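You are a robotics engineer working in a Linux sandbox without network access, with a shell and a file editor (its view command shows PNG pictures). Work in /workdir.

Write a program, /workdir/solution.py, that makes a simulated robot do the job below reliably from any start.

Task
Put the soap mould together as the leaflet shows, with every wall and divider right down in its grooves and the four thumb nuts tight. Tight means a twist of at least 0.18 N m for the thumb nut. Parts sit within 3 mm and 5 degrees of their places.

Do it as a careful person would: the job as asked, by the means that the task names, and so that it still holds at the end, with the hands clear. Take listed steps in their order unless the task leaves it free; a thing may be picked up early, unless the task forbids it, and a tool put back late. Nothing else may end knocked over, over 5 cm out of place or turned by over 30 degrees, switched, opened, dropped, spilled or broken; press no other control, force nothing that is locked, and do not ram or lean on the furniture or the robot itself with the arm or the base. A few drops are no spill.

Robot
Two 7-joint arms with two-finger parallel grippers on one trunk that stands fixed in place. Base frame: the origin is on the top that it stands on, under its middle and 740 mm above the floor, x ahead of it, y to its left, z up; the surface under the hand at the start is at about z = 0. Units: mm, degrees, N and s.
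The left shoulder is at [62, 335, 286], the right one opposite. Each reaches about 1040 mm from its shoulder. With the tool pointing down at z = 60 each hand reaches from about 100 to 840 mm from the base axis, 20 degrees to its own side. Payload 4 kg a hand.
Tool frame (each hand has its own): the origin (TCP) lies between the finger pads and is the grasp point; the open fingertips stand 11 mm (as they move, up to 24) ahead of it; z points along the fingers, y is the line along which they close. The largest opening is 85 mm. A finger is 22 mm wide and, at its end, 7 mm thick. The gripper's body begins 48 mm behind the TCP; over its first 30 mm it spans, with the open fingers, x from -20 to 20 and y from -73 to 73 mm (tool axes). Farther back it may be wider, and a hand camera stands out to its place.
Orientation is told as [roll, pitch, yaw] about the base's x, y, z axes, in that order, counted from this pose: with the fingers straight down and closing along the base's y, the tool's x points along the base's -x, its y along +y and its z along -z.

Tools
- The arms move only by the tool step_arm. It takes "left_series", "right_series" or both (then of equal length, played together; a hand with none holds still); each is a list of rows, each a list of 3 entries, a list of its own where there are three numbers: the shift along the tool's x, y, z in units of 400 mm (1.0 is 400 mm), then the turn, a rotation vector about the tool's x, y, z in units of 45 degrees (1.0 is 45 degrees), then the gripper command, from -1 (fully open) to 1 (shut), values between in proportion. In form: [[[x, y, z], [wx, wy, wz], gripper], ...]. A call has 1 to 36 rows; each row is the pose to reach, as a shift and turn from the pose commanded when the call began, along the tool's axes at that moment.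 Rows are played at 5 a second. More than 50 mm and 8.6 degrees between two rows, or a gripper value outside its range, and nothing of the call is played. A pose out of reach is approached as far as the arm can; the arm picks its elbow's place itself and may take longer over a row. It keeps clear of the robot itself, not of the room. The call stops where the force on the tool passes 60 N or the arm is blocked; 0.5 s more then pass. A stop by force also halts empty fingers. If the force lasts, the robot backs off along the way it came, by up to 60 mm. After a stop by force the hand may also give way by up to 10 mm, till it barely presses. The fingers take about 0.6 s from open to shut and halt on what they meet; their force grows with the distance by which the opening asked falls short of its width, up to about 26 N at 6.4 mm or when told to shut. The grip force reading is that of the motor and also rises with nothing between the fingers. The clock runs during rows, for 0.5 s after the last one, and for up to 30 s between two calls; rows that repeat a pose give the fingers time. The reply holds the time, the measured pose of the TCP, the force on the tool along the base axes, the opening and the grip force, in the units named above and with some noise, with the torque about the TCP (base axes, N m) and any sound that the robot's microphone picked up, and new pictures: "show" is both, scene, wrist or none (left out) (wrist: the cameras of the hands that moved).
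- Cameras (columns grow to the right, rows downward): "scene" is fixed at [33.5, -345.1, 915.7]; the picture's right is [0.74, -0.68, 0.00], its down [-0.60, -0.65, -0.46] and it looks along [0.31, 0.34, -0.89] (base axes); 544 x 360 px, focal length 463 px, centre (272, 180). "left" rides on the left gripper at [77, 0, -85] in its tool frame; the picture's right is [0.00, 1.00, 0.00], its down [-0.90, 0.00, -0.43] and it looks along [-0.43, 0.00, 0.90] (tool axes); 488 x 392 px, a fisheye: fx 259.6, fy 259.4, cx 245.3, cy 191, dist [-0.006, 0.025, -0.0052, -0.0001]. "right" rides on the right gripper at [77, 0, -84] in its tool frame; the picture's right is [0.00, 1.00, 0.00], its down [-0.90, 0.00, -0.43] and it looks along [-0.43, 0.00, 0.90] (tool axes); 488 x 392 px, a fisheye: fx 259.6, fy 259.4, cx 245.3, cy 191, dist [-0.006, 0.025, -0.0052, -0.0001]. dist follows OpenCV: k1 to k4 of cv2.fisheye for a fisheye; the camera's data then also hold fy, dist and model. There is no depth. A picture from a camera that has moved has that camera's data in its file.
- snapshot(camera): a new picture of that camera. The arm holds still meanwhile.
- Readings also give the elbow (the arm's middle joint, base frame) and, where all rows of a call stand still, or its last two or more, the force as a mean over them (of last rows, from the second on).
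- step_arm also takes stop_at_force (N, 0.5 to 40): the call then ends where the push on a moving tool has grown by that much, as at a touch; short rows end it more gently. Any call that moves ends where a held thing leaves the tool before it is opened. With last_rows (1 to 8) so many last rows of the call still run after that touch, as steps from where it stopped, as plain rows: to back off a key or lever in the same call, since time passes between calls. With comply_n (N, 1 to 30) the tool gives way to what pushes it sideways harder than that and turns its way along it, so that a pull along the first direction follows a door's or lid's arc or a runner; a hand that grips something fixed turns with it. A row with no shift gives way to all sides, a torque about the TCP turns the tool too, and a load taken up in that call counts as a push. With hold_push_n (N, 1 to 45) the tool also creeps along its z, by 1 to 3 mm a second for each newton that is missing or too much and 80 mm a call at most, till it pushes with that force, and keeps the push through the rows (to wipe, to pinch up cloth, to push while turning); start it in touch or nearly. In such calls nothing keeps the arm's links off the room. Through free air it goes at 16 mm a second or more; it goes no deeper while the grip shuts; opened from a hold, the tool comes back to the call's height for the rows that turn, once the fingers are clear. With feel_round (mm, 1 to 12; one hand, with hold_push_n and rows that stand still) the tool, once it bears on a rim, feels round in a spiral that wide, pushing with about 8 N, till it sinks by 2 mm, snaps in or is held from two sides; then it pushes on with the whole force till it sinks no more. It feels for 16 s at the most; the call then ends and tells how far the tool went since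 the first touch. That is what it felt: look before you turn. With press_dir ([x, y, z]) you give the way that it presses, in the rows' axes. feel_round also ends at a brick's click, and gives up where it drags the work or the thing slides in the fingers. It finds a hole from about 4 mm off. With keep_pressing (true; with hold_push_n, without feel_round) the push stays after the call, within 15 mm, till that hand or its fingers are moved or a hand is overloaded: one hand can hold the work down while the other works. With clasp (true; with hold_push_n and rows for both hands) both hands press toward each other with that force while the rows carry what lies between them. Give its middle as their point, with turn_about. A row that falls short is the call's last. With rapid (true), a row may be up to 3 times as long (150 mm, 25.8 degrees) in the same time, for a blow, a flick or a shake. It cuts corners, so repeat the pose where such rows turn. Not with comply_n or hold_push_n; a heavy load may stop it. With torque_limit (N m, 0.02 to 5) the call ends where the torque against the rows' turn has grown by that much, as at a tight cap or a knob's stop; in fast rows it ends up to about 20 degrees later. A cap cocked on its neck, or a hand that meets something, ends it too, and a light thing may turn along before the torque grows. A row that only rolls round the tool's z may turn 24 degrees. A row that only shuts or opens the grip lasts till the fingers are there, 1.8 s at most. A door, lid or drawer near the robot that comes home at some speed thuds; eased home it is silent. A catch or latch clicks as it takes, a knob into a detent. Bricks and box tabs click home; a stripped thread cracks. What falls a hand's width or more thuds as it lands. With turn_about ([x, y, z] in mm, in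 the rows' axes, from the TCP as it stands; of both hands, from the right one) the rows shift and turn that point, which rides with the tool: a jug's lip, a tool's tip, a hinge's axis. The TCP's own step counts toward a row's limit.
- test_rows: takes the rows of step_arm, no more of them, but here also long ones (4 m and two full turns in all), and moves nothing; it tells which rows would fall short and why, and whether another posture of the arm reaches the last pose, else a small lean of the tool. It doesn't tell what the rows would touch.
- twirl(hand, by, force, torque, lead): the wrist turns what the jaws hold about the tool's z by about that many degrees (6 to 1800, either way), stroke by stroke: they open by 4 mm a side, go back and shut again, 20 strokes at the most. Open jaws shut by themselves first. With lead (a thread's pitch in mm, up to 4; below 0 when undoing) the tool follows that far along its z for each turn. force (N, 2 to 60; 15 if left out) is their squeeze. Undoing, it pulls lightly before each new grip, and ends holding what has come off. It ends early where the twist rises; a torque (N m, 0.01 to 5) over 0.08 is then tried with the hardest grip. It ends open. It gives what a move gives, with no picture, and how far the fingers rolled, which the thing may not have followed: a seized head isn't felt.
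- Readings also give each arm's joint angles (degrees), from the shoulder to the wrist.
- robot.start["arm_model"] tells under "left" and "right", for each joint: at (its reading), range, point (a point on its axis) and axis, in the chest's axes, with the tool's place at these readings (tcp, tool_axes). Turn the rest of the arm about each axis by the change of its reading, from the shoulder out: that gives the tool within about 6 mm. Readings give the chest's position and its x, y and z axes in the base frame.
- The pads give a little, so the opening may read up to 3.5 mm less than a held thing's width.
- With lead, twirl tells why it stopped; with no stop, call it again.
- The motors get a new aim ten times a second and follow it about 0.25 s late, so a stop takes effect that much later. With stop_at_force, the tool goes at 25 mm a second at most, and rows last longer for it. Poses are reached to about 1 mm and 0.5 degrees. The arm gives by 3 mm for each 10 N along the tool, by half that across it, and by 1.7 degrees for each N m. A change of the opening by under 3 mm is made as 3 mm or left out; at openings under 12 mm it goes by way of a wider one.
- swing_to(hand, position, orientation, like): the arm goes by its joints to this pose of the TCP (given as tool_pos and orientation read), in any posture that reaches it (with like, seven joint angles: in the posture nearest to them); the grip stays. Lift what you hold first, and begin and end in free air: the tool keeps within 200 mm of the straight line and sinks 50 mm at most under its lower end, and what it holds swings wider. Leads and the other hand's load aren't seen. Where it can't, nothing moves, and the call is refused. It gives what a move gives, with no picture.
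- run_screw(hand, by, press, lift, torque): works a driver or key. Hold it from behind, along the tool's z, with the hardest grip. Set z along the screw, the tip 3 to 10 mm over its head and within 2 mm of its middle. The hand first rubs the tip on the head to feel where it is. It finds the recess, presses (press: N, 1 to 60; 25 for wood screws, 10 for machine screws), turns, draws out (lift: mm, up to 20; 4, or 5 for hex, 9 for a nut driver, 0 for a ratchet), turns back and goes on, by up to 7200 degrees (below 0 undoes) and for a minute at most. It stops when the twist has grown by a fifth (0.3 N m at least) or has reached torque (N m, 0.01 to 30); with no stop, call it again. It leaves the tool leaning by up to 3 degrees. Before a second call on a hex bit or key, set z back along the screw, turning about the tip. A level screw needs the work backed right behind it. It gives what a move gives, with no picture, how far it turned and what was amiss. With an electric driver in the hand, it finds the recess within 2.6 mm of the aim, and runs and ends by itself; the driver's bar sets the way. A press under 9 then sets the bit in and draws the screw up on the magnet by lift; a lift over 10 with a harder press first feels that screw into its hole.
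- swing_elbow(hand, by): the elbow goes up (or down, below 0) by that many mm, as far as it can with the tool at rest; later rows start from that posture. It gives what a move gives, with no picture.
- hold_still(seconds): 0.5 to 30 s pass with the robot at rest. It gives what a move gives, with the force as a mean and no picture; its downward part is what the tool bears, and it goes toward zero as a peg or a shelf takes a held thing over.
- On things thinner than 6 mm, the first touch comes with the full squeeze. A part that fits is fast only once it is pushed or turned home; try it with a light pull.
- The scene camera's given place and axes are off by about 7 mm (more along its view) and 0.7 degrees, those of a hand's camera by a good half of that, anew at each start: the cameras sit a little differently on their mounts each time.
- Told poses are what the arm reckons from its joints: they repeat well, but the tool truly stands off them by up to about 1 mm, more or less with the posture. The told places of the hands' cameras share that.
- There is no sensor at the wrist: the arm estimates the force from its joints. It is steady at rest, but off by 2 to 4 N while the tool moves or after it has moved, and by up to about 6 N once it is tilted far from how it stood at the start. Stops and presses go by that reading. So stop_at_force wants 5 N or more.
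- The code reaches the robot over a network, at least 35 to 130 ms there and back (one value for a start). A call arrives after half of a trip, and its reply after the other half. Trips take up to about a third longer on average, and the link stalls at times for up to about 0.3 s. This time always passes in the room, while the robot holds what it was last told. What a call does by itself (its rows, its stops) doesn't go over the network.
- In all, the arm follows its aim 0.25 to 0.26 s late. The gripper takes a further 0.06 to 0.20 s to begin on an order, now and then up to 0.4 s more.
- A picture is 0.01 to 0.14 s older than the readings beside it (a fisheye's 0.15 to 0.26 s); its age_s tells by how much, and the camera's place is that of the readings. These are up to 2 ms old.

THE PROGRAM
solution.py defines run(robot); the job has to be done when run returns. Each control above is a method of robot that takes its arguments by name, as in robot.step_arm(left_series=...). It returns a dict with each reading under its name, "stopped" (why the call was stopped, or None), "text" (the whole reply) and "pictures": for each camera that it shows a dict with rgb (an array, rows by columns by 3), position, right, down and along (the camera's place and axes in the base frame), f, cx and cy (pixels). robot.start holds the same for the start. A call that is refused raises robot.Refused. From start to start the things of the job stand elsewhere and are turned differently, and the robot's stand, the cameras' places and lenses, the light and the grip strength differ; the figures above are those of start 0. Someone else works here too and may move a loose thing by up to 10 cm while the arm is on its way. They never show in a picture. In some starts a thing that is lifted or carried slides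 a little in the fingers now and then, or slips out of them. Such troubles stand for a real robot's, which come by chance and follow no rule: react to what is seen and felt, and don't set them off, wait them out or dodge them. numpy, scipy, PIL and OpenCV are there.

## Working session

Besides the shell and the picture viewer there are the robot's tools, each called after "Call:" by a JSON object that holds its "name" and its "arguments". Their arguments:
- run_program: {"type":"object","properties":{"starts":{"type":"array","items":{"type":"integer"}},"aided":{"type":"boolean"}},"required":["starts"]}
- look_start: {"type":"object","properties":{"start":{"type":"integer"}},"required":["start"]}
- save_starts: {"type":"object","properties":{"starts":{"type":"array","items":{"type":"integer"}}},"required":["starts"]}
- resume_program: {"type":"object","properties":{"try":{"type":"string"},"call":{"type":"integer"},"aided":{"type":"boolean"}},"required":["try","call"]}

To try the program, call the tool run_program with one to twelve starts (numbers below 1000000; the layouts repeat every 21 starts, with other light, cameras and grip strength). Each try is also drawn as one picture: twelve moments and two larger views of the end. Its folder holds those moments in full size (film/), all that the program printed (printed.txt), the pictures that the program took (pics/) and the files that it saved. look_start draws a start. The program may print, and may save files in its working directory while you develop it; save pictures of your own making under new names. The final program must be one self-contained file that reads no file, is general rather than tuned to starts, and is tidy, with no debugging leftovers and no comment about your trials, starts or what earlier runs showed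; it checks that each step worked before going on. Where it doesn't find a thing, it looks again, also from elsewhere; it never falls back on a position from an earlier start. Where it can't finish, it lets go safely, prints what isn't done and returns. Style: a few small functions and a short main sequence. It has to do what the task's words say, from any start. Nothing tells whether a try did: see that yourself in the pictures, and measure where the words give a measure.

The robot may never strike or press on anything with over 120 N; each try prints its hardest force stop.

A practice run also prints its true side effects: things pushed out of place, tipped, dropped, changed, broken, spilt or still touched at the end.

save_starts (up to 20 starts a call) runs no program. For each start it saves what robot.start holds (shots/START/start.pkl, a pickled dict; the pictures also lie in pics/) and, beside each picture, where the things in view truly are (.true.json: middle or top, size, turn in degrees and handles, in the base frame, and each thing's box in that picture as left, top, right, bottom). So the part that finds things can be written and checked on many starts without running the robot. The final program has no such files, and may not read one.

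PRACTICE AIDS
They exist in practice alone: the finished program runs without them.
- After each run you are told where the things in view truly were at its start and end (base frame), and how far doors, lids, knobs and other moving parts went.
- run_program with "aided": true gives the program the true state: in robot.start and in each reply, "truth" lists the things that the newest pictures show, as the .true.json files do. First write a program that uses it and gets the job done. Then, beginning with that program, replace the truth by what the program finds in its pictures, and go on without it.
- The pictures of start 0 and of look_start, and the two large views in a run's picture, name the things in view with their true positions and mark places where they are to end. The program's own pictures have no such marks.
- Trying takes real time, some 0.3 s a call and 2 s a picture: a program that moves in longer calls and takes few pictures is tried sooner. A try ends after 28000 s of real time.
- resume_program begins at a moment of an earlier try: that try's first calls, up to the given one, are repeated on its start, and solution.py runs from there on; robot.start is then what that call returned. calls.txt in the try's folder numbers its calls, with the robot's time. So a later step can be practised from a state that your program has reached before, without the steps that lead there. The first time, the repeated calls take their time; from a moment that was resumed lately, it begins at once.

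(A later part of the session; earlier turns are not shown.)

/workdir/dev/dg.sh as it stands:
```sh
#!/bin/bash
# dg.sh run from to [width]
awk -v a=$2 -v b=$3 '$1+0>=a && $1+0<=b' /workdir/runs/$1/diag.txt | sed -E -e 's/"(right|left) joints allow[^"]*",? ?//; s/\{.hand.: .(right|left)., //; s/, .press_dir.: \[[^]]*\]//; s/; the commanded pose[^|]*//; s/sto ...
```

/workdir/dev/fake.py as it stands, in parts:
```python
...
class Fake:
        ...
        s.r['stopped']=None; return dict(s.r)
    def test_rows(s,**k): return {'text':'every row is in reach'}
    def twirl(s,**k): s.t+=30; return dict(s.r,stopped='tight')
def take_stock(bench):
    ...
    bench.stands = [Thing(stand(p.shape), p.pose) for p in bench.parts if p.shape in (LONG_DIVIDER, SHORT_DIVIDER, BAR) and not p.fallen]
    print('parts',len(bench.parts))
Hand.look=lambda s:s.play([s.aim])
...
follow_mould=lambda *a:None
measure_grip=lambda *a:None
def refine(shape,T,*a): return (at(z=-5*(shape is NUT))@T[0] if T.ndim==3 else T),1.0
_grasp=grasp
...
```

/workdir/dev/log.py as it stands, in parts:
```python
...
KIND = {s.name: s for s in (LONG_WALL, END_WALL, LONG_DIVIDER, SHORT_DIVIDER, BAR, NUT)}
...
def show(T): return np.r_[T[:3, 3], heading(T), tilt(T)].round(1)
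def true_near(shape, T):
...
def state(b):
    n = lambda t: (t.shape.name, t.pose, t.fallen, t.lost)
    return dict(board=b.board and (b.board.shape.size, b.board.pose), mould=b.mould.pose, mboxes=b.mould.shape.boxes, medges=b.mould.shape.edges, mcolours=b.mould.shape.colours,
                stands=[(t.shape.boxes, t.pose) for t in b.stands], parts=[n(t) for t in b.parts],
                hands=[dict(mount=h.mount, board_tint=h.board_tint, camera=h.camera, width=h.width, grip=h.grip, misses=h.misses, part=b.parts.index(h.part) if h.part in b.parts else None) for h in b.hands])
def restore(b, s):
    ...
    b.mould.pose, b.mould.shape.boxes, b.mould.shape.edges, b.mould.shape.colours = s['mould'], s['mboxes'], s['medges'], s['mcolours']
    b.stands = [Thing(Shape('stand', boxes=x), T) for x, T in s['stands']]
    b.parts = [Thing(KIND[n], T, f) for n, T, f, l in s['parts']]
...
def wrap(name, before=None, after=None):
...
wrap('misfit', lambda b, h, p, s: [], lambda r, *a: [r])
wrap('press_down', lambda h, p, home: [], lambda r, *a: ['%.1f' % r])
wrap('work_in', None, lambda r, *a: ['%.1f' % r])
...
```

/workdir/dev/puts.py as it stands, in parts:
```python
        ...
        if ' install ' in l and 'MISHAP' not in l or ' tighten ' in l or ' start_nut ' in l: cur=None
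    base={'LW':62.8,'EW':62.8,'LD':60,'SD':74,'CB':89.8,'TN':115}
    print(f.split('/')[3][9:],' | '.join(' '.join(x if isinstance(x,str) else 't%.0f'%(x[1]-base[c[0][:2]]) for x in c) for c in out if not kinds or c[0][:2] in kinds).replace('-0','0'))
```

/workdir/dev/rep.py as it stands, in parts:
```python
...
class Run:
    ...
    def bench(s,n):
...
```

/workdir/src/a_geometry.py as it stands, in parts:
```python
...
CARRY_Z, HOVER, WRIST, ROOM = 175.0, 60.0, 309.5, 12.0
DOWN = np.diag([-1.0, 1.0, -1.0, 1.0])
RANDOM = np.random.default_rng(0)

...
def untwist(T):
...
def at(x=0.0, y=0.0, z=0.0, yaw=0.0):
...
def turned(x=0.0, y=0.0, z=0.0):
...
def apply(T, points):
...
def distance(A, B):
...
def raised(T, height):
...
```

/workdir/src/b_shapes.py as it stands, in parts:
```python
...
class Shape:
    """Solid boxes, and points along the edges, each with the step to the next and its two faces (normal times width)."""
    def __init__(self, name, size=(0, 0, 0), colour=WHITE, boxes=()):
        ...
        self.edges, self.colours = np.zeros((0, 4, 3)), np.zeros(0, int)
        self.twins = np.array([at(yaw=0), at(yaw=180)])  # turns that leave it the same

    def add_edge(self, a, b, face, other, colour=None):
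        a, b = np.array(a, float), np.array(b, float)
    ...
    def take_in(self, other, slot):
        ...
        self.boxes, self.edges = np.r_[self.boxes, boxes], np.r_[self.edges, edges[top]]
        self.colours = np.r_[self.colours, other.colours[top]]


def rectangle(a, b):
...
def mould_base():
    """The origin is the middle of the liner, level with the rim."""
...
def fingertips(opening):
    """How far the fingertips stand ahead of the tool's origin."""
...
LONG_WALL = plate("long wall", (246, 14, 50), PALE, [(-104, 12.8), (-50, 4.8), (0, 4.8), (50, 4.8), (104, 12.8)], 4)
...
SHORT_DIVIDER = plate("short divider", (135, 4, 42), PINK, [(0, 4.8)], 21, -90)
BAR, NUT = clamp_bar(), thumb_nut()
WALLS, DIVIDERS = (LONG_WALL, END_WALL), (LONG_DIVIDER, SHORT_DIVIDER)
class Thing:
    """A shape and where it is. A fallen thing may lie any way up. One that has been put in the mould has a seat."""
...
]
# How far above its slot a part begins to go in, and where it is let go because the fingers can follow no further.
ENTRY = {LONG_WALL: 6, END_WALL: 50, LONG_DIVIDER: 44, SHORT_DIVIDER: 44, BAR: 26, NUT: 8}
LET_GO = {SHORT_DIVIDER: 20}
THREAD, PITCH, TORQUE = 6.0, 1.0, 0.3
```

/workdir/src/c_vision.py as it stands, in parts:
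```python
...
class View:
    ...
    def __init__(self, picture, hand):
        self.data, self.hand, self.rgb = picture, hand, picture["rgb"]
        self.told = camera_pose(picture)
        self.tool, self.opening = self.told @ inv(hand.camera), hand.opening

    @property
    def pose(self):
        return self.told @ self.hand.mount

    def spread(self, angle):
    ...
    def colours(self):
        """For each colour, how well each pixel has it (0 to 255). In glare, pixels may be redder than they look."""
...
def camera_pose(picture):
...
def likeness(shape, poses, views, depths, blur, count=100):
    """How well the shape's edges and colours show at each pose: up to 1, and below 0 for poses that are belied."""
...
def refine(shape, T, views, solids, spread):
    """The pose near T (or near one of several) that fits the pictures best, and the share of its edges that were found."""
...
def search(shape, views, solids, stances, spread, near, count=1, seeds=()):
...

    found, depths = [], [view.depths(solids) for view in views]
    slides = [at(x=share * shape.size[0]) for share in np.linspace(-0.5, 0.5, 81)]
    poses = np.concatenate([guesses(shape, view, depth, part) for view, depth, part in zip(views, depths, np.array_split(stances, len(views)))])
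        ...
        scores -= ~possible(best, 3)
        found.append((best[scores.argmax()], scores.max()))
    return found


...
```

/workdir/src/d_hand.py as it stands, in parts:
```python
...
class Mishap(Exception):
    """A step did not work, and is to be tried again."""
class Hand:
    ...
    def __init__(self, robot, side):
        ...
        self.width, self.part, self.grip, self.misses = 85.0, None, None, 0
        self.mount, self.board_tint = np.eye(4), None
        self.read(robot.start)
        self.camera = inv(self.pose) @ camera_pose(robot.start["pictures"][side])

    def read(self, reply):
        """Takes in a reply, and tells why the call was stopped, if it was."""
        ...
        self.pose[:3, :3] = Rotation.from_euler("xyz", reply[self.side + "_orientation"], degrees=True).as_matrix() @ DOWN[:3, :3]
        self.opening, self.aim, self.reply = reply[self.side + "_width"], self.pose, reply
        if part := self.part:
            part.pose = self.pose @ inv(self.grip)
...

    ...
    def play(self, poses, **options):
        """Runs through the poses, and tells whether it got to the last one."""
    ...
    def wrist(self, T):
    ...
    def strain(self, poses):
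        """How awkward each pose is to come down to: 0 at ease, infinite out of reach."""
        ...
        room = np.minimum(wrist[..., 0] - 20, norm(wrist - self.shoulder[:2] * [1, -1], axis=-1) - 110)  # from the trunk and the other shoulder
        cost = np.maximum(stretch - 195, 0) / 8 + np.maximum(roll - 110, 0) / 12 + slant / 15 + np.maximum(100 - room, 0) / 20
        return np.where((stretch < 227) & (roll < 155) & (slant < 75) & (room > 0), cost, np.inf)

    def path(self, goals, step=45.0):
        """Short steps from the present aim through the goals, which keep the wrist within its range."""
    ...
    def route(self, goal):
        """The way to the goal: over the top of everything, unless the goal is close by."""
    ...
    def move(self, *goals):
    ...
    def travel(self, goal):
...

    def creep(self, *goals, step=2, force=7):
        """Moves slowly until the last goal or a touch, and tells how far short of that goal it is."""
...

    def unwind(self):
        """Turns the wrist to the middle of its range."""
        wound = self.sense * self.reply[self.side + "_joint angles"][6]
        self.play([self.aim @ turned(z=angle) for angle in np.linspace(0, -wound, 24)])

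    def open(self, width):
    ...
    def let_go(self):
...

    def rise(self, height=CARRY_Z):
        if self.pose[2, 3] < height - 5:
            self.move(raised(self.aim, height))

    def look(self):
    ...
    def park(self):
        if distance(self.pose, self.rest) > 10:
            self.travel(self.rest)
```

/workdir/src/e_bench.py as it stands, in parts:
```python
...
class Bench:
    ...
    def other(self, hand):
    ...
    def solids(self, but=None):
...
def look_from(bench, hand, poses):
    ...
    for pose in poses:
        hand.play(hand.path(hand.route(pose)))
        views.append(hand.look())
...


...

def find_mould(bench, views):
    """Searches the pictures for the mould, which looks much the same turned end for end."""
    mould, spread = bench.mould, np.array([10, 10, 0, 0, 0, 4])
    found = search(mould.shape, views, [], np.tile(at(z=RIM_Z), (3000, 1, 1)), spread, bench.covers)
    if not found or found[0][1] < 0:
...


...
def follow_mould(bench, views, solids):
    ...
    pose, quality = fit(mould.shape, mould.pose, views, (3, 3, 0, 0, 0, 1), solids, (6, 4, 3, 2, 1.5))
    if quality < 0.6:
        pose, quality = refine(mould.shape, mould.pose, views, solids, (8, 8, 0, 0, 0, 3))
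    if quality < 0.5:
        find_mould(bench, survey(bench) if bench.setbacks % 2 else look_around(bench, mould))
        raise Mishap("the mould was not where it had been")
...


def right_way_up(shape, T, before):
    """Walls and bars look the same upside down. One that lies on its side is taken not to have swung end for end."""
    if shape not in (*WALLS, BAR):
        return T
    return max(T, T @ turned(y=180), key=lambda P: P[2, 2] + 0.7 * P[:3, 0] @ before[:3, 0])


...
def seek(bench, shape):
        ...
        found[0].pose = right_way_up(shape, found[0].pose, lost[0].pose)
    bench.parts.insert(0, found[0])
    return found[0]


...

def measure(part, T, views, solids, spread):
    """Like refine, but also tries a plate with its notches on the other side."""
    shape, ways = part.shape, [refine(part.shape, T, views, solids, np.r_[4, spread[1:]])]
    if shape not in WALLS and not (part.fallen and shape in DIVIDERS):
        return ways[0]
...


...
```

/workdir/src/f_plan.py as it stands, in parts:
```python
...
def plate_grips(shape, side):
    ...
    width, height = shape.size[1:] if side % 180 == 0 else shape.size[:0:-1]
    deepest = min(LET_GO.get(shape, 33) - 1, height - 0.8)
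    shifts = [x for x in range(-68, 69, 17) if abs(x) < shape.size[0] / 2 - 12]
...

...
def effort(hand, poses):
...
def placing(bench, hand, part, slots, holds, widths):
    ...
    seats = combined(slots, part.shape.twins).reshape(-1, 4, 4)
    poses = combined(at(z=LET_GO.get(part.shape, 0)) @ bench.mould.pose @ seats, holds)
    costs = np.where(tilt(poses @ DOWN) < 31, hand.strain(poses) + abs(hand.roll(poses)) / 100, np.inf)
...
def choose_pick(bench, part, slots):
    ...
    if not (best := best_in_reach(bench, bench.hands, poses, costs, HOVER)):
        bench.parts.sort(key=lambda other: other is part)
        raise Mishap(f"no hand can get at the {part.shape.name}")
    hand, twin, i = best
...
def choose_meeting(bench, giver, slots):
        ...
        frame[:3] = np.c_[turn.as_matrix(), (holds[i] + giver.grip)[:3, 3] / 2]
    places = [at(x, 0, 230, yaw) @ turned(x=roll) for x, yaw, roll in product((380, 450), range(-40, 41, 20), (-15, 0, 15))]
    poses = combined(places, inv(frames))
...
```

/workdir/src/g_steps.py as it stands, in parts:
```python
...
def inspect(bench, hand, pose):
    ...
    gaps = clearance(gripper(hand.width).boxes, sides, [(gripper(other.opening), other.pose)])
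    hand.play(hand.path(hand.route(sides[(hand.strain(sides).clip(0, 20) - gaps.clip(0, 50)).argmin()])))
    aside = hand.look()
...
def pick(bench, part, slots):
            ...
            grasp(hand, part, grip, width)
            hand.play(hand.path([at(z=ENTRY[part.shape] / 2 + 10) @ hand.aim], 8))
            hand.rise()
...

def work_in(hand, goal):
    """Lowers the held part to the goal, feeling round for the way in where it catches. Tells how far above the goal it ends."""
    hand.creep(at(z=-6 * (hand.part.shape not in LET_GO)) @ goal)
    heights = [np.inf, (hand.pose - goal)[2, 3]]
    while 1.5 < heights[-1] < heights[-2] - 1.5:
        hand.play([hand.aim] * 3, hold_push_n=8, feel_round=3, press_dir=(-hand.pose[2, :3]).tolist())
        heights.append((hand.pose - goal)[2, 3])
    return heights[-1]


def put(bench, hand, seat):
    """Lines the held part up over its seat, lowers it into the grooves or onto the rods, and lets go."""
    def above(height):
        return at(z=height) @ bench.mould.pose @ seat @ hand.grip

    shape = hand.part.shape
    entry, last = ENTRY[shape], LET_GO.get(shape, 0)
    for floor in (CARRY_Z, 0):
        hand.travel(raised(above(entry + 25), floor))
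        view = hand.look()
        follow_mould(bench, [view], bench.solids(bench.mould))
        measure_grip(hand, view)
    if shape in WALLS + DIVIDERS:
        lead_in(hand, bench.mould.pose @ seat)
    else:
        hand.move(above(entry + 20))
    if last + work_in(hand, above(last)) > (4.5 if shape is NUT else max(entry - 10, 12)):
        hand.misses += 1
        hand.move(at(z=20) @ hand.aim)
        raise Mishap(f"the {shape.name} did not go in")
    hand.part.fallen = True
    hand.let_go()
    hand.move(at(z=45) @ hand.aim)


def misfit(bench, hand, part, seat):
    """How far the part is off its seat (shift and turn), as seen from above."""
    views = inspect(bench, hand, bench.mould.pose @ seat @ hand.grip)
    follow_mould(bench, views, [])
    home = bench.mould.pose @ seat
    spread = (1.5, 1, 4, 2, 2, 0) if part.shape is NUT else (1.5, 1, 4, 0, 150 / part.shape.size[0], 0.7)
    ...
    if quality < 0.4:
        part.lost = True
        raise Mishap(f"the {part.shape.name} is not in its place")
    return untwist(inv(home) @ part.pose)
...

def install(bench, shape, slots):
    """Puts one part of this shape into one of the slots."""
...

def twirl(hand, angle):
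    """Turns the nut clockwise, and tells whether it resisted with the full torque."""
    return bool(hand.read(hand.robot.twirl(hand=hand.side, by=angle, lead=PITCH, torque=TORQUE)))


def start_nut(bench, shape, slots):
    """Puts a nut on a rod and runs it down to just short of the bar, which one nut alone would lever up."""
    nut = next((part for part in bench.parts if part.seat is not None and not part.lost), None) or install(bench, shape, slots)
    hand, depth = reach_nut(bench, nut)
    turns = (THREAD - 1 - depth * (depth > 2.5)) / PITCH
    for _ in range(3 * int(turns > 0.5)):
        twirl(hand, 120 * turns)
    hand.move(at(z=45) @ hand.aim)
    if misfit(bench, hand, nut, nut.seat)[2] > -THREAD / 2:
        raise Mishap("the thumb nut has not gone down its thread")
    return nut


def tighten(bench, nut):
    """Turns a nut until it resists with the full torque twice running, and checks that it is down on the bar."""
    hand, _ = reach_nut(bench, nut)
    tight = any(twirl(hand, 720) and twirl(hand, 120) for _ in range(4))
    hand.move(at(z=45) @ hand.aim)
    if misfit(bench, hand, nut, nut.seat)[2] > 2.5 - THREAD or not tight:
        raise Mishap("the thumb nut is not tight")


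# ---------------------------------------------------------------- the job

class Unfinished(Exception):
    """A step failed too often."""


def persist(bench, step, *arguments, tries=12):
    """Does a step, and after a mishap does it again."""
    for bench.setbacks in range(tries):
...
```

```bash
cd /workdir && grep -H -E "arm was blocked|passed its limit" runs/015_*/diag.txt | sed -E 's/ +/ /g; s/runs\///; s/\/diag.txt//; s/M \[[^]]*\]//; s/\| \[.*//; s/; the comm.*//; s/stopped in //' | cut -c1-190; dev/dg.sh 015_start5 108 120 200; python3 dev/calls.py 015_start5 112 118 | cut -c1-330
```

```text
015_start20: 353 632.1 step_arm right {} pos [426.0, -302.9, 259.5] F [2.0, -1.6, 2.7]  w 22.0 | row 7 (right hand): the arm was blocked (forearm on something outside)
015_start20: 355 634.0 step_arm right {} pos [433.7, -277.5, 262.7] F [1.1, -2.5, 1.6]  w 22.0 | row 3 (right hand): the arm was blocked (forearm on something outside)
015_start20: 356 635.0 step_arm right {} pos [428.4, -279.4, 263.9] F [1.8, -1.6, 1.4]  w 22.0 | row 2 (right hand): the arm was blocked (forearm on something outside)
015_start20: 360 641.1 step_arm right {} pos [425.6, -299.9, 259.4] F [2.0, -1.1, 3.2]  w 22.0 | row 7 (right hand): the arm was blocked (forearm on something outside)
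015_start20: 362 643.8 step_arm right {} pos [475.6, -145.9, 273.5] F [0.7, -3.1, 1.3]  w 22.0 | row 6 (right hand): the arm was blocked (forearm on something outside)
015_start20: 363 644.8 step_arm right {} pos [472.6, -147.5, 274.4] F [2.2, -1.7, 1.6]  w 22.0 | row 2 (right hand): the arm was blocked (forearm on something outside)
015_start20: 364 646.3 step_arm right {} pos [447.6, -230.3, 274.7] F [0.6, -0.9, 2.3]  w 22.0 | row 4 (right hand): the force on the tool passed its limit at 60 N (the readings are from aft
015_start20: 365 647.4 step_arm right {} pos [437.4, -243.2, 269.7] F [0.7, -1.8, 1.0]  w 22.0 | row 2 (right hand): the arm was blocked (forearm on something outside)
015_start20: 366 648.5 step_arm right {} pos [428.6, -255.2, 267.6] F [1.9, -1.3, 2.1]  w 22.0 | row 2 (right hand): the arm was blocked (forearm on something outside)
015_start20: 367 649.7 step_arm right {} pos [422.4, -267.7, 265.6] F [0.1, -2.1, 2.3]  w 22.0 | row 2 (right hand): the arm was blocked
015_start4: 515 821.6 step_arm left {} pos [435.9, 267.9, 276.3] F [-2.9, -0.7, -3.1]  w 22.0 | row 8 (left hand): the arm was blocked
015_start4: 517 823.2 step_arm left {} pos [432.8, 264.4, 278.7] F [-5.2, 0.0, -3.0]  w 22.0 | row 2 (left hand): the arm was blocked (forearm on something outside)
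015_start4: 518 824.1 step_arm left {} pos [427.4, 262.9, 280.9] F [-3.8, -0.7, -2.3]  w 22.0 | row 2 (left hand): the arm was blocked (forearm on something outside)
015_start4: 522 830.4 step_arm left {} pos [415.7, 175.0, 257.0] F [0.0, -0.3, -3.2]  w 22.0 | row 13 (left hand): the arm was blocked (hand on something outside)
015_start4: 524 832.1 step_arm left {} pos [414.8, 170.3, 261.9] F [-1.4, 2.2, -2.7]  w 22.0 | row 2 (left hand): the arm was blocked
015_start4: 525 833.1 step_arm left {} pos [432.5, 191.4, 289.2] F [-3.1, 1.4, 0.5]  w 22.0 | row 3 (left hand): the arm was blocked (hand on something outside)
015_start4: 526 834.5 step_arm left {} pos [419.9, 233.2, 278.7] F [-3.0, 0.7, -2.0]  w 22.0 | row 4 (left hand): the arm was blocked (hand on something outside)
015_start4: 527 835.6 step_arm left {} pos [415.5, 242.6, 272.4] F [-2.9, -1.2, -2.8]  w 22.0 | row 2 (left hand): the arm was blocked
015_start4: 528 836.6 step_arm left {} pos [409.9, 252.7, 267.7] F [-1.3, 0.1, -1.6]  w 22.0 | row 2 (left hand): the arm was blocked
015_start4: 529 837.7 step_arm left {} pos [404.7, 270.9, 258.8] F [-1.8, -0.6, -3.7]  w 22.0 | row 3 (left hand): the arm was blocked (hand on something outside)
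015_start4: 530 838.8 step_arm left {} pos [397.1, 286.9, 254.3] F [-2.8, -1.6, -2.8]  w 22.0 | row 3 (left hand): the arm was blocked (hand on something outside)
015_start4: 531 839.8 step_arm left {} pos [392.1, 304.2, 257.2] F [-4.6, 0.8, -4.6]  w 22.0 | row 3 (left hand): the arm was blocked
 108 225.0 mould [108] q 0.95 moved [0.2 0.5 0.2] T[ 0.2 -0.1 0. ] dyaw 0 tilt 0
 108 225.0 -> refine end wall [108] q 0.73 moved [-0. -0.1 0.3 0. 0. -0.1] T[ 0.3 0.1 -0.3] dyaw 1 tilt 0
 110 227.1 mould [110] q 0.93 moved [ 0.1 -0.4 0. ] T[0.1 0.2 0. ] dyaw -0 tilt 0
 110 227.1 -> refine end wall [110] q 0.73 moved [-0. 0.1 0. 0. 0. 0. ] T[0.7 0.9 0.5] dyaw 0 tilt 0
 114 240.6 left {'stop_at_force': 7} pos [409.9, 34.8, 68.2] F [-0.3, 0.3, -1.1] w 12.0 | r23 TOUCH
 115 258.0 left {'hold_push_n': 8, 'feel_round': 3} pos [408.5, 36.3, 62.5] F [-3.7, -9.4, 9.7] w 12.0 | None | ['the left tool went since the first touch: [-1.4, 1.5, -0.3]']
 115 258.0 -> work_in -0.4
 115 258.0 let go at [ -0.9 -102.8 18.6 0.5 1. ] F [-3.7, -9.4, 9.7] w 12.0
 117 260.4 MISHAP in put the left hand did not get where it should
 118 261.5 install end wall 2 setbacks 1
 118 261.5 pick end wall [409. 36. 45.6 0.5 1. ] fallen
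 119 261.5 -> choose_pick left grip [ 0. 0. 16.9 0. 0. 180. ] roll -46 tilt 1
112 231.7 step_arm left 14 rows {'stop_at_force': 7} last [ 2.7 -0.2 26.8 -0.   0.  -0. ] -> [411.2, 34.8, 114.8] [0.0, -5.8, -180.0] w 12.0 F [0.6, 0.2, -0.8] ["left joints allow a turn about the tool's z of: [270.0, -190.0]"]
113 235.5 step_arm left 16 rows {'stop_at_force': 15} last [-1.  -0.   6.9 -0.   6.  -0. ] -> [409.2, 35.0, 107.9] [0.3, 0.1, -180.0] w 12.0 F [0.9, -0.3, -0.8] ["left joints allow a turn about the tool's z of: [270.0, -190.0]"]
114 240.6 step_arm left 26 rows {'stop_at_force': 7} last [-0.  -0.  51.1  0.1  0.  -0. ] -> [409.9, 34.8, 68.2] [0.3, 0.0, -179.9] w 12.0 F [-0.3, 0.3, -1.1] ["left joints allow a turn about the tool's z of: [270.0, -190.0]", "stopped in row 23 (left hand): the force on the tool changed by as much as was asked; the commanded po
115 258.0 step_arm left 3 rows {'hold_push_n': 8, 'feel_round': 3, 'press_dir': [-0.0, -0.00523596383141958, 0.9999862922474269]} last [-0.  0.  0. -0.  0. -0.] -> [408.5, 36.3, 62.5] [0.9, 0.6, -179.4] w 12.0 F [-3.7, -9.4, 9.7] ["left joints allow a turn about the tool's z of: [270.0, -190.0]", 'the left tool went since the fi
116 259.4 step_arm left 1 rows {} last [ 0.  0.  0.  0. -0.  0.] -> [408.6, 36.2, 62.5] [0.9, 0.6, -179.5] w 24.0 F [1.3, -0.1, 0.2] ["left joints allow a turn about the tool's z of: [270.0, -190.0]"]
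117 260.4 step_arm left 2 rows {} last [  0.2   0.5 -45.   -0.    0.   -0. ] -> [411.4, 43.7, 102.7] [0.2, 0.8, -179.5] w 24.0 F [1.9, -1.4, 0.4] ["left joints allow a turn about the tool's z of: [270.0, -190.0]"]
118 261.5 step_arm left 3 rows {} last [  1.    0.3 -72.3  -0.   -0.   -0. ] -> [411.6, 43.4, 175.3] [0.2, 0.8, -179.5] w 24.0 F [0.9, 0.8, -1.3] ["left joints allow a turn about the tool's z of: [270.0, -190.0]"]
```

```bash
cd /workdir && cat runs/015_*/diag.txt | grep -E " mould \[" | sed -E 's/.* q ([0-9.]+) .*/\1/' | awk '{b=int($1*20)/20; h[b]++} END{for(k in h) print k,h[k]}' | sort -n | tr '\n' ';'; echo; grep -H "refine base" runs/015_*/diag.txt runs/013_*/diag.txt | sed -E 's/ +/ /g; s/runs\///; s/\/diag.txt//' | cut -c1-150 | head -40
```

```text
0.5 2;0.55 5;0.6 18;0.65 22;0.7 35;0.75 58;0.8 87;0.85 87;0.9 55;0.95 38;1 5;
015_start0: 233 449.0 -> refine base [231, 233] q 0.57 moved [3.3 0. 0. 0. 0. 0. ] TRUE d=[-2.3 0.2 0. ] dyaw -0 tilt 0
015_start13: 216 384.2 -> refine base [214, 216] q 0.52 moved [ 2.9 0.4 0. -0. 0. -0. ] TRUE d=[-3.3 -0.1 -0. ] dyaw -0 tilt 0
015_start13: 250 436.7 -> refine base [248, 250] q 0.59 moved [1.5 0.1 0. 0. 0. 0.1] TRUE d=[-2.8 -0.6 -0. ] dyaw -0 tilt 0
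015_start34: 364 762.5 -> refine base [362, 364] q 0.78 moved [11.1 -6.4 0. -0. -0. 4. ] TRUE d=[ 0.9 0.7 -0. ] dyaw 0 tilt 0
015_start4: 295 494.8 -> refine base [293, 295] q 0.60 moved [ 0.2 0.2 0. 0. -0. -0. ] TRUE d=[-0.2 0.6 -0. ] dyaw 0 tilt 0
015_start4: 402 645.7 -> refine base [400, 402] q 0.57 moved [ 0.1 0.1 0. 0. -0. -0.1] TRUE d=[ 0.3 1. -0. ] dyaw 0 tilt 0
015_start4: 441 700.2 -> refine base [439, 441] q 0.51 moved [ 0.2 0.1 0. 0. -0. -0.1] TRUE d=[ 0.3 1. -0. ] dyaw 0 tilt 0
015_start7: 149 317.6 -> refine base [147, 149] q 0.50 moved [-0.3 0.1 0. 0. 0. 0.1] TRUE d=[-1.2 -0. -0. ] dyaw -0 tilt 0
015_start7: 354 650.3 -> refine base [352, 354] q 0.54 moved [ 0.3 -0.2 0. -0. 0. -0. ] TRUE d=[ 1.7 -1.1 -0. ] dyaw -0 tilt 0
015_start7: 377 686.4 -> refine base [377] q 0.55 moved [ 0. -0.1 0. -0. 0. 0.1] TRUE d=[ 1.6 -0.1 -0. ] dyaw -0 tilt 0
015_start7: 386 702.0 -> refine base [384, 386] q 0.49 moved [ 0.2 0.2 0. -0. 0. -0.1] TRUE d=[ 1.4 -0.4 -0. ] dyaw -0 tilt 0
```

```bash
cd /workdir && dev/dg.sh 015_start1 214 238 170; python3 dev/trace.py 015_start1 "short divider" 205 375 | tail -12 | tr '\n' ';'; echo; python3 dev/calls.py 015_start1 222 231 | cut -c1-190
```

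```text
 214 378.2 mould [214] q 0.84 moved [-0. 0. 0.] T[-0.2 -0.8 -0. ] dyaw 0 tilt 0
 214 378.2 -> refine short divider [214] q 0.80 moved [ 0. -0. -0. -0. 0. -0.] T[ 1. -1.1 -0.1] dyaw 0 tilt 0
 218 389.5 -> work_in 0.3
 218 389.5 let go at [ 0. -50.4 41.3 -179.9 0. ] F [0.3, 0.6, 0.0] w 4.1
 220 391.5 misfit
 224 395.3 mould [222, 224] q 0.63 moved [-0.5 0.1 0. ] T[ 0.2 -0.9 -0. ] dyaw 0 tilt 0
 224 395.3 -> refine short divider [222, 224] q 0.84 moved [-1.6 -0.4 8.3 0. 5.2 0.4] T[-3.2 -1.3 -1.3] dyaw -0 tilt 7
 224 395.3 -> misfit [-1.6 -0.4 8.3 0. 5.2 0.4]
 224 395.3 press_down
 227 402.2 right {'stop_at_force': 12} pos [437.5, 92.2, 95.6] F [-0.1, 0.2, 2.5] w 0.0 | r13 TOUCH
 230 407.5 right {'stop_at_force': 12} pos [381.6, 92.1, 94.6] F [-0.7, 0.2, 0.6] w 0.0 | r11 TOUCH
 231 408.5 -> press_down 2.6
 231 408.5 MISHAP in install the short divider is not right down
 232 409.6 install short divider 2 setbacks 1
 232 409.6 pick short divider [ 411.2 91.3 56.3 -179.8 5.2] fallen
 233 409.6 -> choose_pick right grip [-17. 0. 26. 0. 0. 0.] roll 66 tilt 5
 237 414.1 -> refine short divider [235, 237] q 0.90 moved [ 3.5 0.1 -4.1 -1.1 -3.1 0.2] T[-0.1 -1.2 -0.9] dyaw 1 tilt 3
 237 414.1 -> relocate [ 408.1 91.2 51.9 -179.5 2.4] T[-0.1 -1.2 -0.9] dyaw 1 tilt 3 notches 28 other -2
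 238 414.1 -> choose_pick right grip [17. 0. 26. 0. 0. 0.] roll 67 tilt 2
212 put short divider [306, -205, 30, 0, 0];212 put short divider [410, 190, 48, 0, 0];222 misfit short divider [408, 90, 55, 0, 7];235 pick short divider [408, 90, 51, 1, 3];261 misfit short divider [412, 91, 55, -1, 7];274 pick short divider [410, 90, 48, 0, 0];301 misfit short divider [412, 142, 52, -1, 0];314 pick short divider [412, 142, 50, -1, 2];361 misfit short divider [411, 91, 55, 0, 1];374 pick short divider [412, 91, 51, 0, 2];
222 393.4 step_arm right 1 rows {'show': 'wrist'} last [ 0.  0.  0.  0. -0.  0.] -> [408.9, 47.4, 159.8] [0.0, 0.0, -179.9] w 15.9 F [-1.5, 0.1, -0.6] ["right joints allow a turn about the t
223 394.6 step_arm right 3 rows {} last [  0.3 -44.8  25.3  -0.    0.1   0. ] -> [409.6, 92.2, 134.3] [0.0, 0.0, -179.9] w 15.9 F [-0.5, 0.1, 0.0] ["right joints allow a turn about the tool'
224 395.3 step_arm right 1 rows {'show': 'wrist'} last [-0.  0.  0. -0.  0.  0.] -> [409.4, 92.1, 134.1] [0.0, 0.0, -179.9] w 15.9 F [-0.5, -0.1, 0.1] ["right joints allow a turn about the t
225 397.4 step_arm right 1 rows {} last [ 0.  0.  0. -0.  0.  0.] -> [409.4, 92.1, 134.1] [0.0, 0.0, -179.9] w 0.0 F [-0.7, 0.0, 0.3] ["right joints allow a turn about the tool's z of: [160.
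226 398.6 step_arm right 3 rows {} last [27.1  0.7 20.5 -0.   0.  -0. ] -> [437.1, 91.1, 113.4] [0.0, 0.0, -179.9] w 0.0 F [-0.2, -0.8, -0.1] ["right joints allow a turn about the tool's z o
227 402.2 step_arm right 13 rows {'stop_at_force': 12} last [-0.2 -0.1 25.6 -0.   0.   0. ] -> [437.5, 92.2, 95.6] [0.0, 0.1, -179.9] w 0.0 F [-0.1, 0.2, 2.5] ["right joints allow a turn abo
228 403.2 step_arm right 2 rows {} last [ -0.8   0.8 -33.1  -0.   -0.1   0. ] -> [435.6, 90.2, 128.5] [0.0, 0.0, -179.9] w 0.0 F [-1.5, 0.5, -0.7] ["right joints allow a turn about the tool'
229 404.5 step_arm right 4 rows {} last [-54.5  -0.2  19.9   0.    0.    0. ] -> [381.4, 90.6, 107.5] [0.0, 0.0, -179.9] w 0.0 F [-0.4, 1.1, -0.4] ["right joints allow a turn about the tool'
230 407.5 step_arm right 11 rows {'stop_at_force': 12} last [ 0.1 -0.2 20.3 -0.   0.   0. ] -> [381.6, 92.1, 94.6] [0.0, 0.0, -179.9] w 0.0 F [-0.7, 0.2, 0.6] ["right joints allow a turn abo
231 408.5 step_arm right 2 rows {} last [  0.2   0.9 -29.1  -0.    0.    0. ] -> [381.6, 89.9, 123.4] [0.0, 0.0, -179.9] w 0.0 F [-1.4, 0.5, -0.9] ["right joints allow a turn about the tool'
```

```bash
cd /workdir && cp -r src src_015 && python3 - <<'E'
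import re
def sub(f,a,b,n=1):
    s=open('src/'+f).read(); assert s.count(a)>=1,(f,a); assert n!=1 or s.count(a)==1,(f,a,s.count(a)); open('src/'+f,'w').write(s.replace(a,b))
# ---- shapes
sub('b_shapes.py','''        self.twins = np.array([at(yaw=0), at(yaw=180)])  # turns that leave it the same
''','''        self.twins = np.array([at(yaw=0), at(yaw=180)])  # turns that leave it the same
        self.members = [(self, np.eye(4))]
''')
sub('b_shapes.py','''        self.colours = np.r_[self.colours, other.colours[top]]
''','''        self.colours = np.r_[self.colours, other.colours[top]]
        self.members.append((other, slot))
''')
sub('b_shapes.py','''# How far above its slot a part begins to go in, and where it is let go because the fingers can follow no further.''','''# How far above its slot a part begins to go in.''')
sub('b_shapes.py','''LET_GO = {SHORT_DIVIDER: 20}
''','')
# ---- vision
sub('c_vision.py','''        self.told = camera_pose(picture)
        self.tool, self.opening = self.told @ inv(hand.camera), hand.opening

    @property
    def pose(self):
        return self.told @ self.hand.mount
''','''        self.tool, self.opening = hand.pose, hand.opening

    @property
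    def pose(self):
        return self.tool @ self.hand.camera @ self.hand.mount
''')
sub('c_vision.py','''    found, depths = [], [view.depths(solids) for view in views]
''','''    def without(alike):
        """The depths, with nothing left to see where parts of the same shape account for the picture."""
        return [np.where(cv2.erode(view.depths(alike), None) > 1e6, depth, 0) for view, depth in zip(views, depths)]

    found, depths = [], [view.depths(solids) for view in views]
    depths = without([(shape, T @ slot) for solid, T in solids for member, slot in solid.members if member is shape])
''')
sub('c_vision.py','''        found.append((best[scores.argmax()], scores.max()))
''','''        found.append((best[scores.argmax()], scores.max()))
        depths = without([(shape, found[-1][0])])
''')
# ---- hand
sub('d_hand.py','''        self.mount, self.board_tint = np.eye(4), None
''','''        self.mount, self.board_tint, self.bound = np.eye(4), None, np.inf
''')
sub('d_hand.py','''        self.opening, self.aim, self.reply = reply[self.side + "_width"], self.pose, reply
''','''        self.opening, self.joints = reply[self.side + "_width"], np.array(reply[self.side + "_joint angles"])
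        self.aim, self.reply = self.pose, reply
''')
sub('d_hand.py','''        cost = np.maximum(stretch - 195, 0)''','''        room = np.where(wrist[..., 0] - HOVER * poses[..., 0, 2] < self.bound, room, 0)  # beyond the board there may be furniture
        cost = np.maximum(stretch - 195, 0)''')
sub('d_hand.py','''    def creep(self''','''    def approach(self, goal):
        """Travels as near to the goal as the arm reaches."""
        if not self.play(self.path(self.route(goal))) and self.reply["stopped"]:
            raise Mishap(f"the {self.side} arm met something")

    def creep(self''')
sub('d_hand.py','''        wound = self.sense * self.reply[self.side + "_joint angles"][6]
        self.play([self.aim @ turned(z=angle) for angle in np.linspace(0, -wound, 24)])
''','''        wound = self.sense * self.joints[6]
        self.play([self.aim @ turned(z=angle) for angle in np.linspace(0, -wound, int(abs(wound) / 8) + 2)])
''')
sub('d_hand.py','''        if self.pose[2, 3] < height - 5:
            self.move(raised(self.aim, height))
''','''        """Goes straight up or, where the robot itself is in the way, up and toward the middle of the bench."""
        if self.pose[2, 3] < height - 5 and not self.play(self.path([raised(self.aim, height)])):
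            inward = [400, 0] - self.pose[:2, 3]
            self.move(raised(at(*60 * inward / norm(inward)) @ self.aim, height))
''')
sub('d_hand.py','''        if distance(self.pose, self.rest) > 10:
            self.travel(self.rest)''','''        """Goes out of the other hand's way, and out of any twisted posture that the arm has drifted into."""
        if distance(self.pose, self.rest) > 10:
            self.rise()
            arrived = self.play(self.path(self.route(self.rest)))
            if not arrived or abs(self.joints - EASY_POSTURE).max() > 95:
                self.read(self.robot.swing_to(hand=self.side, position=self.rest[:3, 3].tolist(), orientation=[0, 0, 180], like=EASY_POSTURE))''')
sub('a_geometry.py','''RANDOM =''','''EASY_POSTURE = [0, 10, 0, 105, 0, 70, 20]
RANDOM =''')
# ---- bench
sub('e_bench.py','hand.play(hand.path(hand.route(pose)))','hand.approach(pose)')
sub('e_bench.py','''    if quality < 0.6:
        pose, quality = refine(mould.shape, mould.pose, views, solids, (8, 8, 0, 0, 0, 3))
    if quality < 0.5:
''','''    if quality < 0.6 and (wider := refine(mould.shape, mould.pose, views, solids, (8, 8, 0, 0, 0, 3)))[1] > quality + 0.1:
        pose, quality = wider
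    if quality < 0.42:
''')
sub('e_bench.py','''    """Walls and bars look the same upside down. One that lies on its side is taken not to have swung end for end."""
    if shape not in (*WALLS, BAR):
        return T
''','''    """Nothing lands upside down and on edge. A wall or bar that lies on its side is taken not to have swung end for end."""
    if shape not in (*WALLS, BAR):
        return T @ turned(x=180) if shape in DIVIDERS and T[2, 2] < -0.7 else T
''')
sub('e_bench.py','''    find_mould(bench, views)
    for hand in bench.hands[::-1]:
''','''    find_mould(bench, views)
    for hand in bench.hands[::-1]:
        hand.bound = bench.board.pose[0, 3] + bench.board.shape.size[:2].min() / 2 + 30
''')
sub('e_bench.py','''    """Like refine, but also tries a plate with its notches on the other side."""''','''    """Like refine, but also tries a wall, or a divider that is not on edge, with its notches on the other side."""''')
sub('e_bench.py','''not (part.fallen and shape in DIVIDERS):''','''not (shape in DIVIDERS and abs(ways[0][0][2, 2]) < 0.7):''')
s=open('src/e_bench.py').read().rstrip('\n')
s=s.replace('def measure(part, T,','def measure(shape, T,').replace('shape, ways = part.shape, [refine(part.shape, T,','ways = [refine(shape, T,').replace('measure(part, ','measure(shape, ')
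s+='''


def leaning_wall(bench, views):
    """The seat of a long wall that leans outward in its groove, if one does."""
    base, foot = [(mould_base(), bench.mould.pose)], at(y=-7, z=-25)
    leans = np.array([foot @ turned(x=angle) @ inv(foot) for angle in (0, 1.5, *np.arange(4.5, 18, 1.5))])
    for seat in (seat for shape, seat in bench.mould.shape.members if shape is LONG_WALL):
        scores = likeness(LONG_WALL, bench.mould.pose @ seat @ leans, views, [view.depths(base) for view in views], 1.5, 250)
        if scores[2:].max() > scores[:2].max() + 0.07:
            return seat
    return None
'''
open('src/e_bench.py','w').write(s)
# ---- plan
sub('f_plan.py','min(LET_GO.get(shape, 33) - 1, height - 0.8)','min(32, height - 0.8)')
sub('f_plan.py','at(z=LET_GO.get(part.shape, 0)) @ ','')
sub('f_plan.py','''        bench.parts.sort(key=lambda other: other is part)
''','''        part.lost = True
''')
sub('f_plan.py','product((380, 450), range','product((310, 380, 450), range')
# ---- steps
sub('g_steps.py','hand.play(hand.path(hand.route(sides[(hand.strain(sides).clip(0, 20) - gaps.clip(0, 50)).argmin()])))','hand.approach(sides[(hand.strain(sides).clip(0, 20) - gaps.clip(0, 50)).argmin()])')
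s=open('src/g_steps.py').read()
a=s.index('def work_in'); b=s.index('def install')
s=s[:a]+'''def work_in(hand, goal):
    """Lowers the held part to the goal, feeling round for the way in where it catches. Tells how far above the goal it ends."""
    heights, width = [np.inf], 2 if hand.part.shape in DIVIDERS else 3
    for force in (7, 12):
        hand.creep(at(z=-6) @ goal, force=force)
        heights[1:] = [(hand.pose - goal)[2, 3]]
        if heights[1] < 1.5:
            break
    while 1.5 < heights[-1] < heights[-2] - 1.5:
        hand.play([hand.aim] * 3, hold_push_n=8, feel_round=width, press_dir=(-hand.pose[2, :3]).tolist())
        heights.append((hand.pose - goal)[2, 3])
    return heights[-1]


def put(bench, hand, seat):
    """Lines the held part up over its seat, lowers it into the grooves or onto the rods, and lets go."""
    def above(height):
        return at(z=height) @ bench.mould.pose @ seat @ hand.grip

    shape, entry = hand.part.shape, ENTRY[hand.part.shape]
    for floor in (CARRY_Z, 0):
        hand.travel(raised(above(entry + 25), floor))
        view = hand.look()
        follow_mould(bench, [view], bench.solids(bench.mould))
        measure_grip(hand, view)
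    if shape in WALLS + DIVIDERS:
        lead_in(hand, bench.mould.pose @ seat)
    else:
        hand.move(above(entry + 20))
    if work_in(hand, above(0)) > (4.5 if shape is NUT else 12):
        hand.misses += 1
        hand.move(above(entry + 20))
        raise Mishap(f"the {shape.name} did not go in")
    hand.part.fallen = True
    hand.let_go()
    hand.lift(45)


def straighten(bench, hand, seat):
    """Shuts the fingers on a long wall that leans, which stands it upright, and pushes it down."""
    poses = bench.mould.pose @ seat @ np.array([at(x, 0, 26, yaw) @ DOWN for x, yaw in product((25, -25), (0, 180))])
    pose, hand.width = poses[effort(hand, poses).argmin()], 48
    hand.travel(at(z=45) @ pose)
    if hand.creep(pose, step=4, force=9) < 10:
        hand.open(0)
        hand.creep(at(z=-6) @ hand.aim, force=10)
        hand.let_go()
    hand.lift(45)


def misfit(bench, hand, part, seat):
    """How far the part is off its seat (shift and turn), as seen from above, once no long wall leans."""
    for _ in range(4):
        views = inspect(bench, hand, bench.mould.pose @ seat @ hand.grip)
        follow_mould(bench, views, [])
        if part.shape is NUT or (wall := leaning_wall(bench, views)) is None:
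            break
        straighten(bench, hand, wall)
    else:
        raise Mishap("a long wall does not stay upright")
    home = bench.mould.pose @ seat
    spread = (1.5, 1, 4, 2, 2, 0) if part.shape is NUT else (1.5, 1, 4, 0, 150 / part.shape.size[0], 0.7)
    part.pose, quality = refine(part.shape, np.array([home, at(z=(part.pose - home)[2, 3]) @ home]), views, bench.solids(part), spread)
    if quality < 0.4:
        part.lost = True
        raise Mishap(f"the {part.shape.name} is not in its place")
    return untwist(inv(home) @ part.pose)


def press_down(hand, part, home):
    """Pushes the part's ends down in turn with the shut fingers, and tells whether both are felt to be right down."""
    length, width, height = part.shape.size
    hand.open(0)
    ends, down = [(x, 0, height / 2) for x in (length / 3, -length / 3)], []
    for top, floor in 2 * sorted(zip(apply(part.pose, ends), apply(home, ends)[:, 2]), key=lambda end: -end[0][2]):
        if down[-2:] != [True, True]:
            pose = at(*top - apply(hand.aim, [0, 0, fingertips(0)])) @ hand.aim
            hand.move(raised(pose, hand.aim[2, 3]), at(z=10) @ pose)
            hand.creep(at(z=floor - top[2] - 6) @ pose, force=14)
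            down.append(apply(hand.pose, [[x, 0, fingertips(0)] for x in (-11, 11)])[:, 2].min() < floor + 1.5)
            hand.move(at(z=25) @ pose)
    hand.width = width + ROOM
    return all(down[-2:])


def check_seated(bench, hand, part, seat):
    """Makes sure that the part is in its place and right down, pressing it down if it does not look so."""
    felt_down = False
    for presses_left in (2, 1, 0):
        off = misfit(bench, hand, part, seat)
        if norm(off[:2]) > 2.8 or abs(off[5]) > 3:
            raise Mishap(f"the {part.shape.name} is not in its place")
        if part.shape is NUT:
            if off[2] < 3.5 and norm(off[3:5]) < 10:
                return
            break
        if felt_down or off[2] + abs(np.radians(off[4])) * part.shape.size[0] / 4 < 2:
            return
        felt_down = presses_left and press_down(hand, part, bench.mould.pose @ seat)
    raise Mishap(f"the {part.shape.name} is not right down")


'''+s[b:]
a=s.index('def twirl'); b=s.index('# ---------------------------------------------------------------- the job')
s=s[:a]+'''def twirl(hand, angle):
    """Turns the nut clockwise and the open hand back. Tells how far it went, and whether the nut resisted with the full torque."""
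    start = hand.aim
    stopped = hand.read(hand.robot.twirl(hand=hand.side, by=angle, lead=PITCH, torque=TORQUE))
    rolled, back = hand.reply["fingers rolled"], at(*(hand.pose - start)[:3, 3]) @ start
    hand.unwind()
    hand.move(back)
    return rolled, "torque asked for" in str(stopped)


def start_nut(bench, shape, slots):
    """Puts a nut on a rod and runs it down to just short of the bar, which one nut alone would lever up."""
    nut = next((part for part in bench.parts if part.seat is not None and not part.lost), None) or install(bench, shape, slots)
    hand, depth = reach_nut(bench, nut)
    left = 360 * (THREAD - 1 - depth * (depth > 2.5)) / PITCH
    for _ in range(6):
        if left > 90:
            rolled, tight = twirl(hand, min(left, 600))
            left = 0 if tight else left - rolled
    hand.lift(45)
    if misfit(bench, hand, nut, nut.seat)[2] > -THREAD / 2:
        raise Mishap("the thumb nut has not gone down its thread")
    return nut


def tighten(bench, nut):
    """Turns a nut until it resists with the full torque twice running, and checks that it is down on the bar."""
    hand, _ = reach_nut(bench, nut)
    tight = any(twirl(hand, 600)[1] and twirl(hand, 120)[1] for _ in range(5))
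    hand.lift(45)
    if misfit(bench, hand, nut, nut.seat)[2] > 2.5 - THREAD or not tight:
        raise Mishap("the thumb nut is not tight")


'''+s[b:]
s=s.replace('hand.play(hand.path([at(z=ENTRY[part.shape] / 2 + 10) @ hand.aim], 8))','hand.lift(ENTRY[part.shape] / 2 + 10, step=8)')
open('src/g_steps.py','w').write(s)
sub('d_hand.py','''    def rise(self''','''    def lift(self, height, step=45.0):
        self.play(self.path([at(z=height) @ self.aim], step))

    def rise(self''')
E
grep -n "told\|LET_GO" src/*.py dev/log.py dev/rep.py dev/fake.py; sed -n '/^def measure(/,/^def relocate/p' src/e_bench.py
```

```text
dev/log.py:63:            if not getattr(e, 'told', 0): say('MISHAP in', name, e); e.told = 1
def measure(shape, T, views, solids, spread):
    """Like refine, but also tries a wall, or a divider that is not on edge, with its notches on the other side."""
    ways = [refine(shape, T, views, solids, np.r_[4, spread[1:]])]
    if shape not in WALLS and not (shape in DIVIDERS and abs(ways[0][0][2, 2]) < 0.7):
        return ways[0]
    ways.append(fit(shape, ways[0][0] @ turned(x=180), views, np.minimum(spread, 3), solids))
    return ways[int(notches_seen(shape, ways[1][0], views, solids) > notches_seen(shape, ways[0][0], views, solids) + 3)]


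def relocate(bench, part, views):
```

```bash
cd /workdir && python3 - <<'E'
def sub(f,a,b):
    s=open(f).read(); assert s.count(a)==1,(f,a,s.count(a)); open(f,'w').write(s.replace(a,b))
s=open('src/g_steps.py').read()
a=s.index('def work_in'); b=s.index('def put')
s=s[:a]+'''def work_in(hand, goal):
    """Lowers the held part to the goal, feeling round for the way in where it catches. Tells how far above the goal it ends."""
    shape, heights = hand.part.shape, [np.inf, np.inf]
    past_catches = 12 if shape in (*DIVIDERS, BAR) else 1.5
    for force in (7, 12):
        if heights[1] > 1.5:
            hand.creep(at(z=-6) @ goal, force=force)
            heights[1] = (hand.pose - goal)[2, 3]
    while past_catches < heights[-1] < heights[-2] - 1.5:
        hand.play([hand.aim] * 3, hold_push_n=8, feel_round=3 - (shape in DIVIDERS), press_dir=(-hand.pose[2, :3]).tolist())
        heights.append((hand.pose - goal)[2, 3])
    return heights[-1]


'''+s[b:]
open('src/g_steps.py','w').write(s)
sub('src/e_bench.py','''    bench.parts.insert(0, found[0])
    return found[0]
''','''    bench.parts.insert(0, found[0])
    return RANDOM.choice(found + known * (bench.setbacks > 3))
''')
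sub('dev/log.py',"mcolours=b.mould.shape.colours,","mcolours=b.mould.shape.colours, members=[(m.name, T) for m, T in b.mould.shape.members[1:]],")
sub('dev/log.py',"    b.stands = [Thing(Shape('stand'","    b.mould.shape.members[1:] = [(KIND[n], T) for n, T in s.get('members', [])]\n    b.stands = [Thing(Shape('stand'")
sub('dev/log.py',"dict(mount=h.mount,","dict(mount=h.mount, bound=h.bound,")
sub('dev/log.py',"wrap('press_down', lambda h, p, home: [], lambda r, *a: ['%.1f' % r])","wrap('press_down', lambda h, p, home: [], lambda r, *a: [r])\nwrap('straighten', lambda b, h, seat: [show(seat), true_near(LONG_WALL, b.mould.pose @ seat)])")
sub('dev/fake.py',"measure_grip=lambda *a:None","measure_grip=lambda *a:None\nleaning_wall=lambda *a:None")
sub('dev/fake.py',"return dict(s.r,stopped='tight')","return dict(s.r,stopped='torque asked for',**{'fingers rolled':600})")
sub('dev/fake.py',"    print('parts',len(bench.parts))","    for h in bench.hands: h.bound=P[0,3]+180\n    print('parts',len(bench.parts))")
sub('dev/fake.py',"    def test_rows(s,**k)","    def swing_to(s,**k): return dict(s.r)\n    def test_rows(s,**k)")
sub('dev/puts.py',"base={'LW':62.8,'EW':62.8,'LD':60,'SD':74,'CB':89.8,'TN':115}","base={'LW':62.8,'EW':62.8,'LD':70.5,'SD':70.5,'CB':95,'TN':115}")
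E
python3 dev/fake.py 0 | cut -c1-150; python3 dev/fake.py 4 | grep -E "Setback|Not|^t |short|mould is"| cut -c1-150
```

```text
parts 14
  grasp left long wall [372. 369.  34.   1.   0.] grip [  0.    0.   16.8   0.    0.  180. ] roll 0 tilt 0 t 14
    let go left [334. 138.  40. -89.   0.] roll 48 tilt 0
  grasp left long wall [373. 315.  34.   1.   0.] grip [  0.    0.   16.8   0.    0.  180. ] roll -10 tilt 0 t 51
    let go left [476. 140.  40.  91.   0.] roll -121 tilt 0
  grasp left end wall [ 301. -152.   34. -179.    0.] grip [ 0.   0.  16.9  0.   0.   0. ] roll -70 tilt 0 t 88
    let go left [ 403.  243.   40. -179.    0.] roll -21 tilt 0
  grasp left end wall [ 457. -150.   34.    1.    0.] grip [  0.    0.   16.9   0.    0.  180. ] roll -57 tilt 0 t 128
    let go left [407.  35.  40.   1.   0.] roll -47 tilt 0
  grasp left long divider [ 371.  424.   30. -179.    0.] grip [ 0.   0.  22.6  0.   0.   0. ] roll 10 tilt 0 t 168
    let go left [405. 139.  42.  91.   0.] roll 54 tilt 0
  grasp left short divider [ 306. -207.   30.    1.    0.] grip [17.   0.  22.6  0.   0.   0. ] roll 110 tilt 0 t 209
    let go left [ 406.   89.   42. -179.    0.] roll -43 tilt 0
  grasp right short divider [ 454. -205.   30. -179.    0.] grip [17.   0.  22.6  0.   0.   0. ] roll 33 tilt 0 t 254
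    let go right [ 405.  139.   42. -179.    0.] roll 69 tilt 0
  grasp left short divider [ 340.  478.   30. -179.    0.] grip [-17.    0.   22.6   0.    0.    0. ] roll 20 tilt 0 t 296
    let go left [ 404.  189.   42. -179.    0.] roll -28 tilt 0
  grasp right clamp bar [ 360. -259.   25. -179.    0.] grip [ 0.   0.  18.2  0.   0.   0. ] roll 28 tilt 0 t 338
    let go right [ 407.   35.   71. -179.    0.] roll 61 tilt 0
  grasp right clamp bar [ 361. -313.   25. -179.    0.] grip [ 0.   0.  18.2  0.   0.   0. ] roll 18 tilt 0 t 371
    let go right [ 403.  243.   71. -179.    0.] roll 73 tilt 0
  grasp right thumb nut [208. 270.  13. 180.  90.] grip [-15.2   0.    2.5   0.  -90.    0. ] roll 91 tilt 0 t 404
    let go right [318. -93.  20. 145.  90.] roll 93 tilt 0
  grasp right thumb nut [318. -93.  20. -35.  90.] grip [14.6  0.  17.1  0.  45.   0. ] roll -50 tilt 45 t 432
    let go right [376. -95.  15. -94.   0.] roll -70 tilt 45
  grasp right thumb nut [376. -95.  15. -49.   0.] grip [ 0.   0.  17.7  0.   0.   0. ] roll -79 tilt 0 t 458
    let go right [313.  33.  91. -44.   0.] roll -66 tilt 0
  grasp right thumb nut [249. 177.  17. -89.   0.] grip [ 0.   0.  17.7  0.   0.   0. ] roll -7 tilt 0 t 502
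    let go right [309. 241.  91. -89.   0.] roll -10 tilt 0
  grasp right thumb nut [255. 129.  17. -94.   0.] grip [ 0.   0.  17.7  0.   0.   0. ] roll -4 tilt 0 t 544
    let go right [ 501.   37.   91. -119.    0.] roll -6 tilt 0
  grasp left thumb nut [251.  47.  17. 121.   0.] grip [ 0.   0.  17.7  0.   0.   0. ] roll -3 tilt 0 t 592
    let go left [497. 245.  91. 166.   0.] roll -3 tilt 0
The mould is together and its nuts are tight.
t 1003.0999999999974 {'choose_pick': 9.6, 'choose_pick#': 32, 'choose_seat': 0.1, 'choose_seat#': 16, 'choose_spot': 2.8, 'choose_spot#': 2, 'tighten'
  grasp left short divider [ 206. -205.   30.    0.    0.] grip [17.   0.  22.6  0.   0.   0. ] roll 102 tilt 0 t 213
  grasp left short divider [ 354. -205.   30.  180.    0.] grip [-17.    0.   22.6   0.    0.    0. ] roll -65 tilt 0 t 255
  grasp left short divider [250. 480.  30. 180.   0.] grip [-20.3   0.   22.4   0.   -8.    0. ] roll 25 tilt 8 t 295
The mould is together and its nuts are tight.
t 962.9999999999977 {'choose_pick': 7.6, 'choose_pick#': 28, 'choose_seat': 0.1, 'choose_seat#': 14, 'tighten': 0.2, 'tighten#': 4}
```

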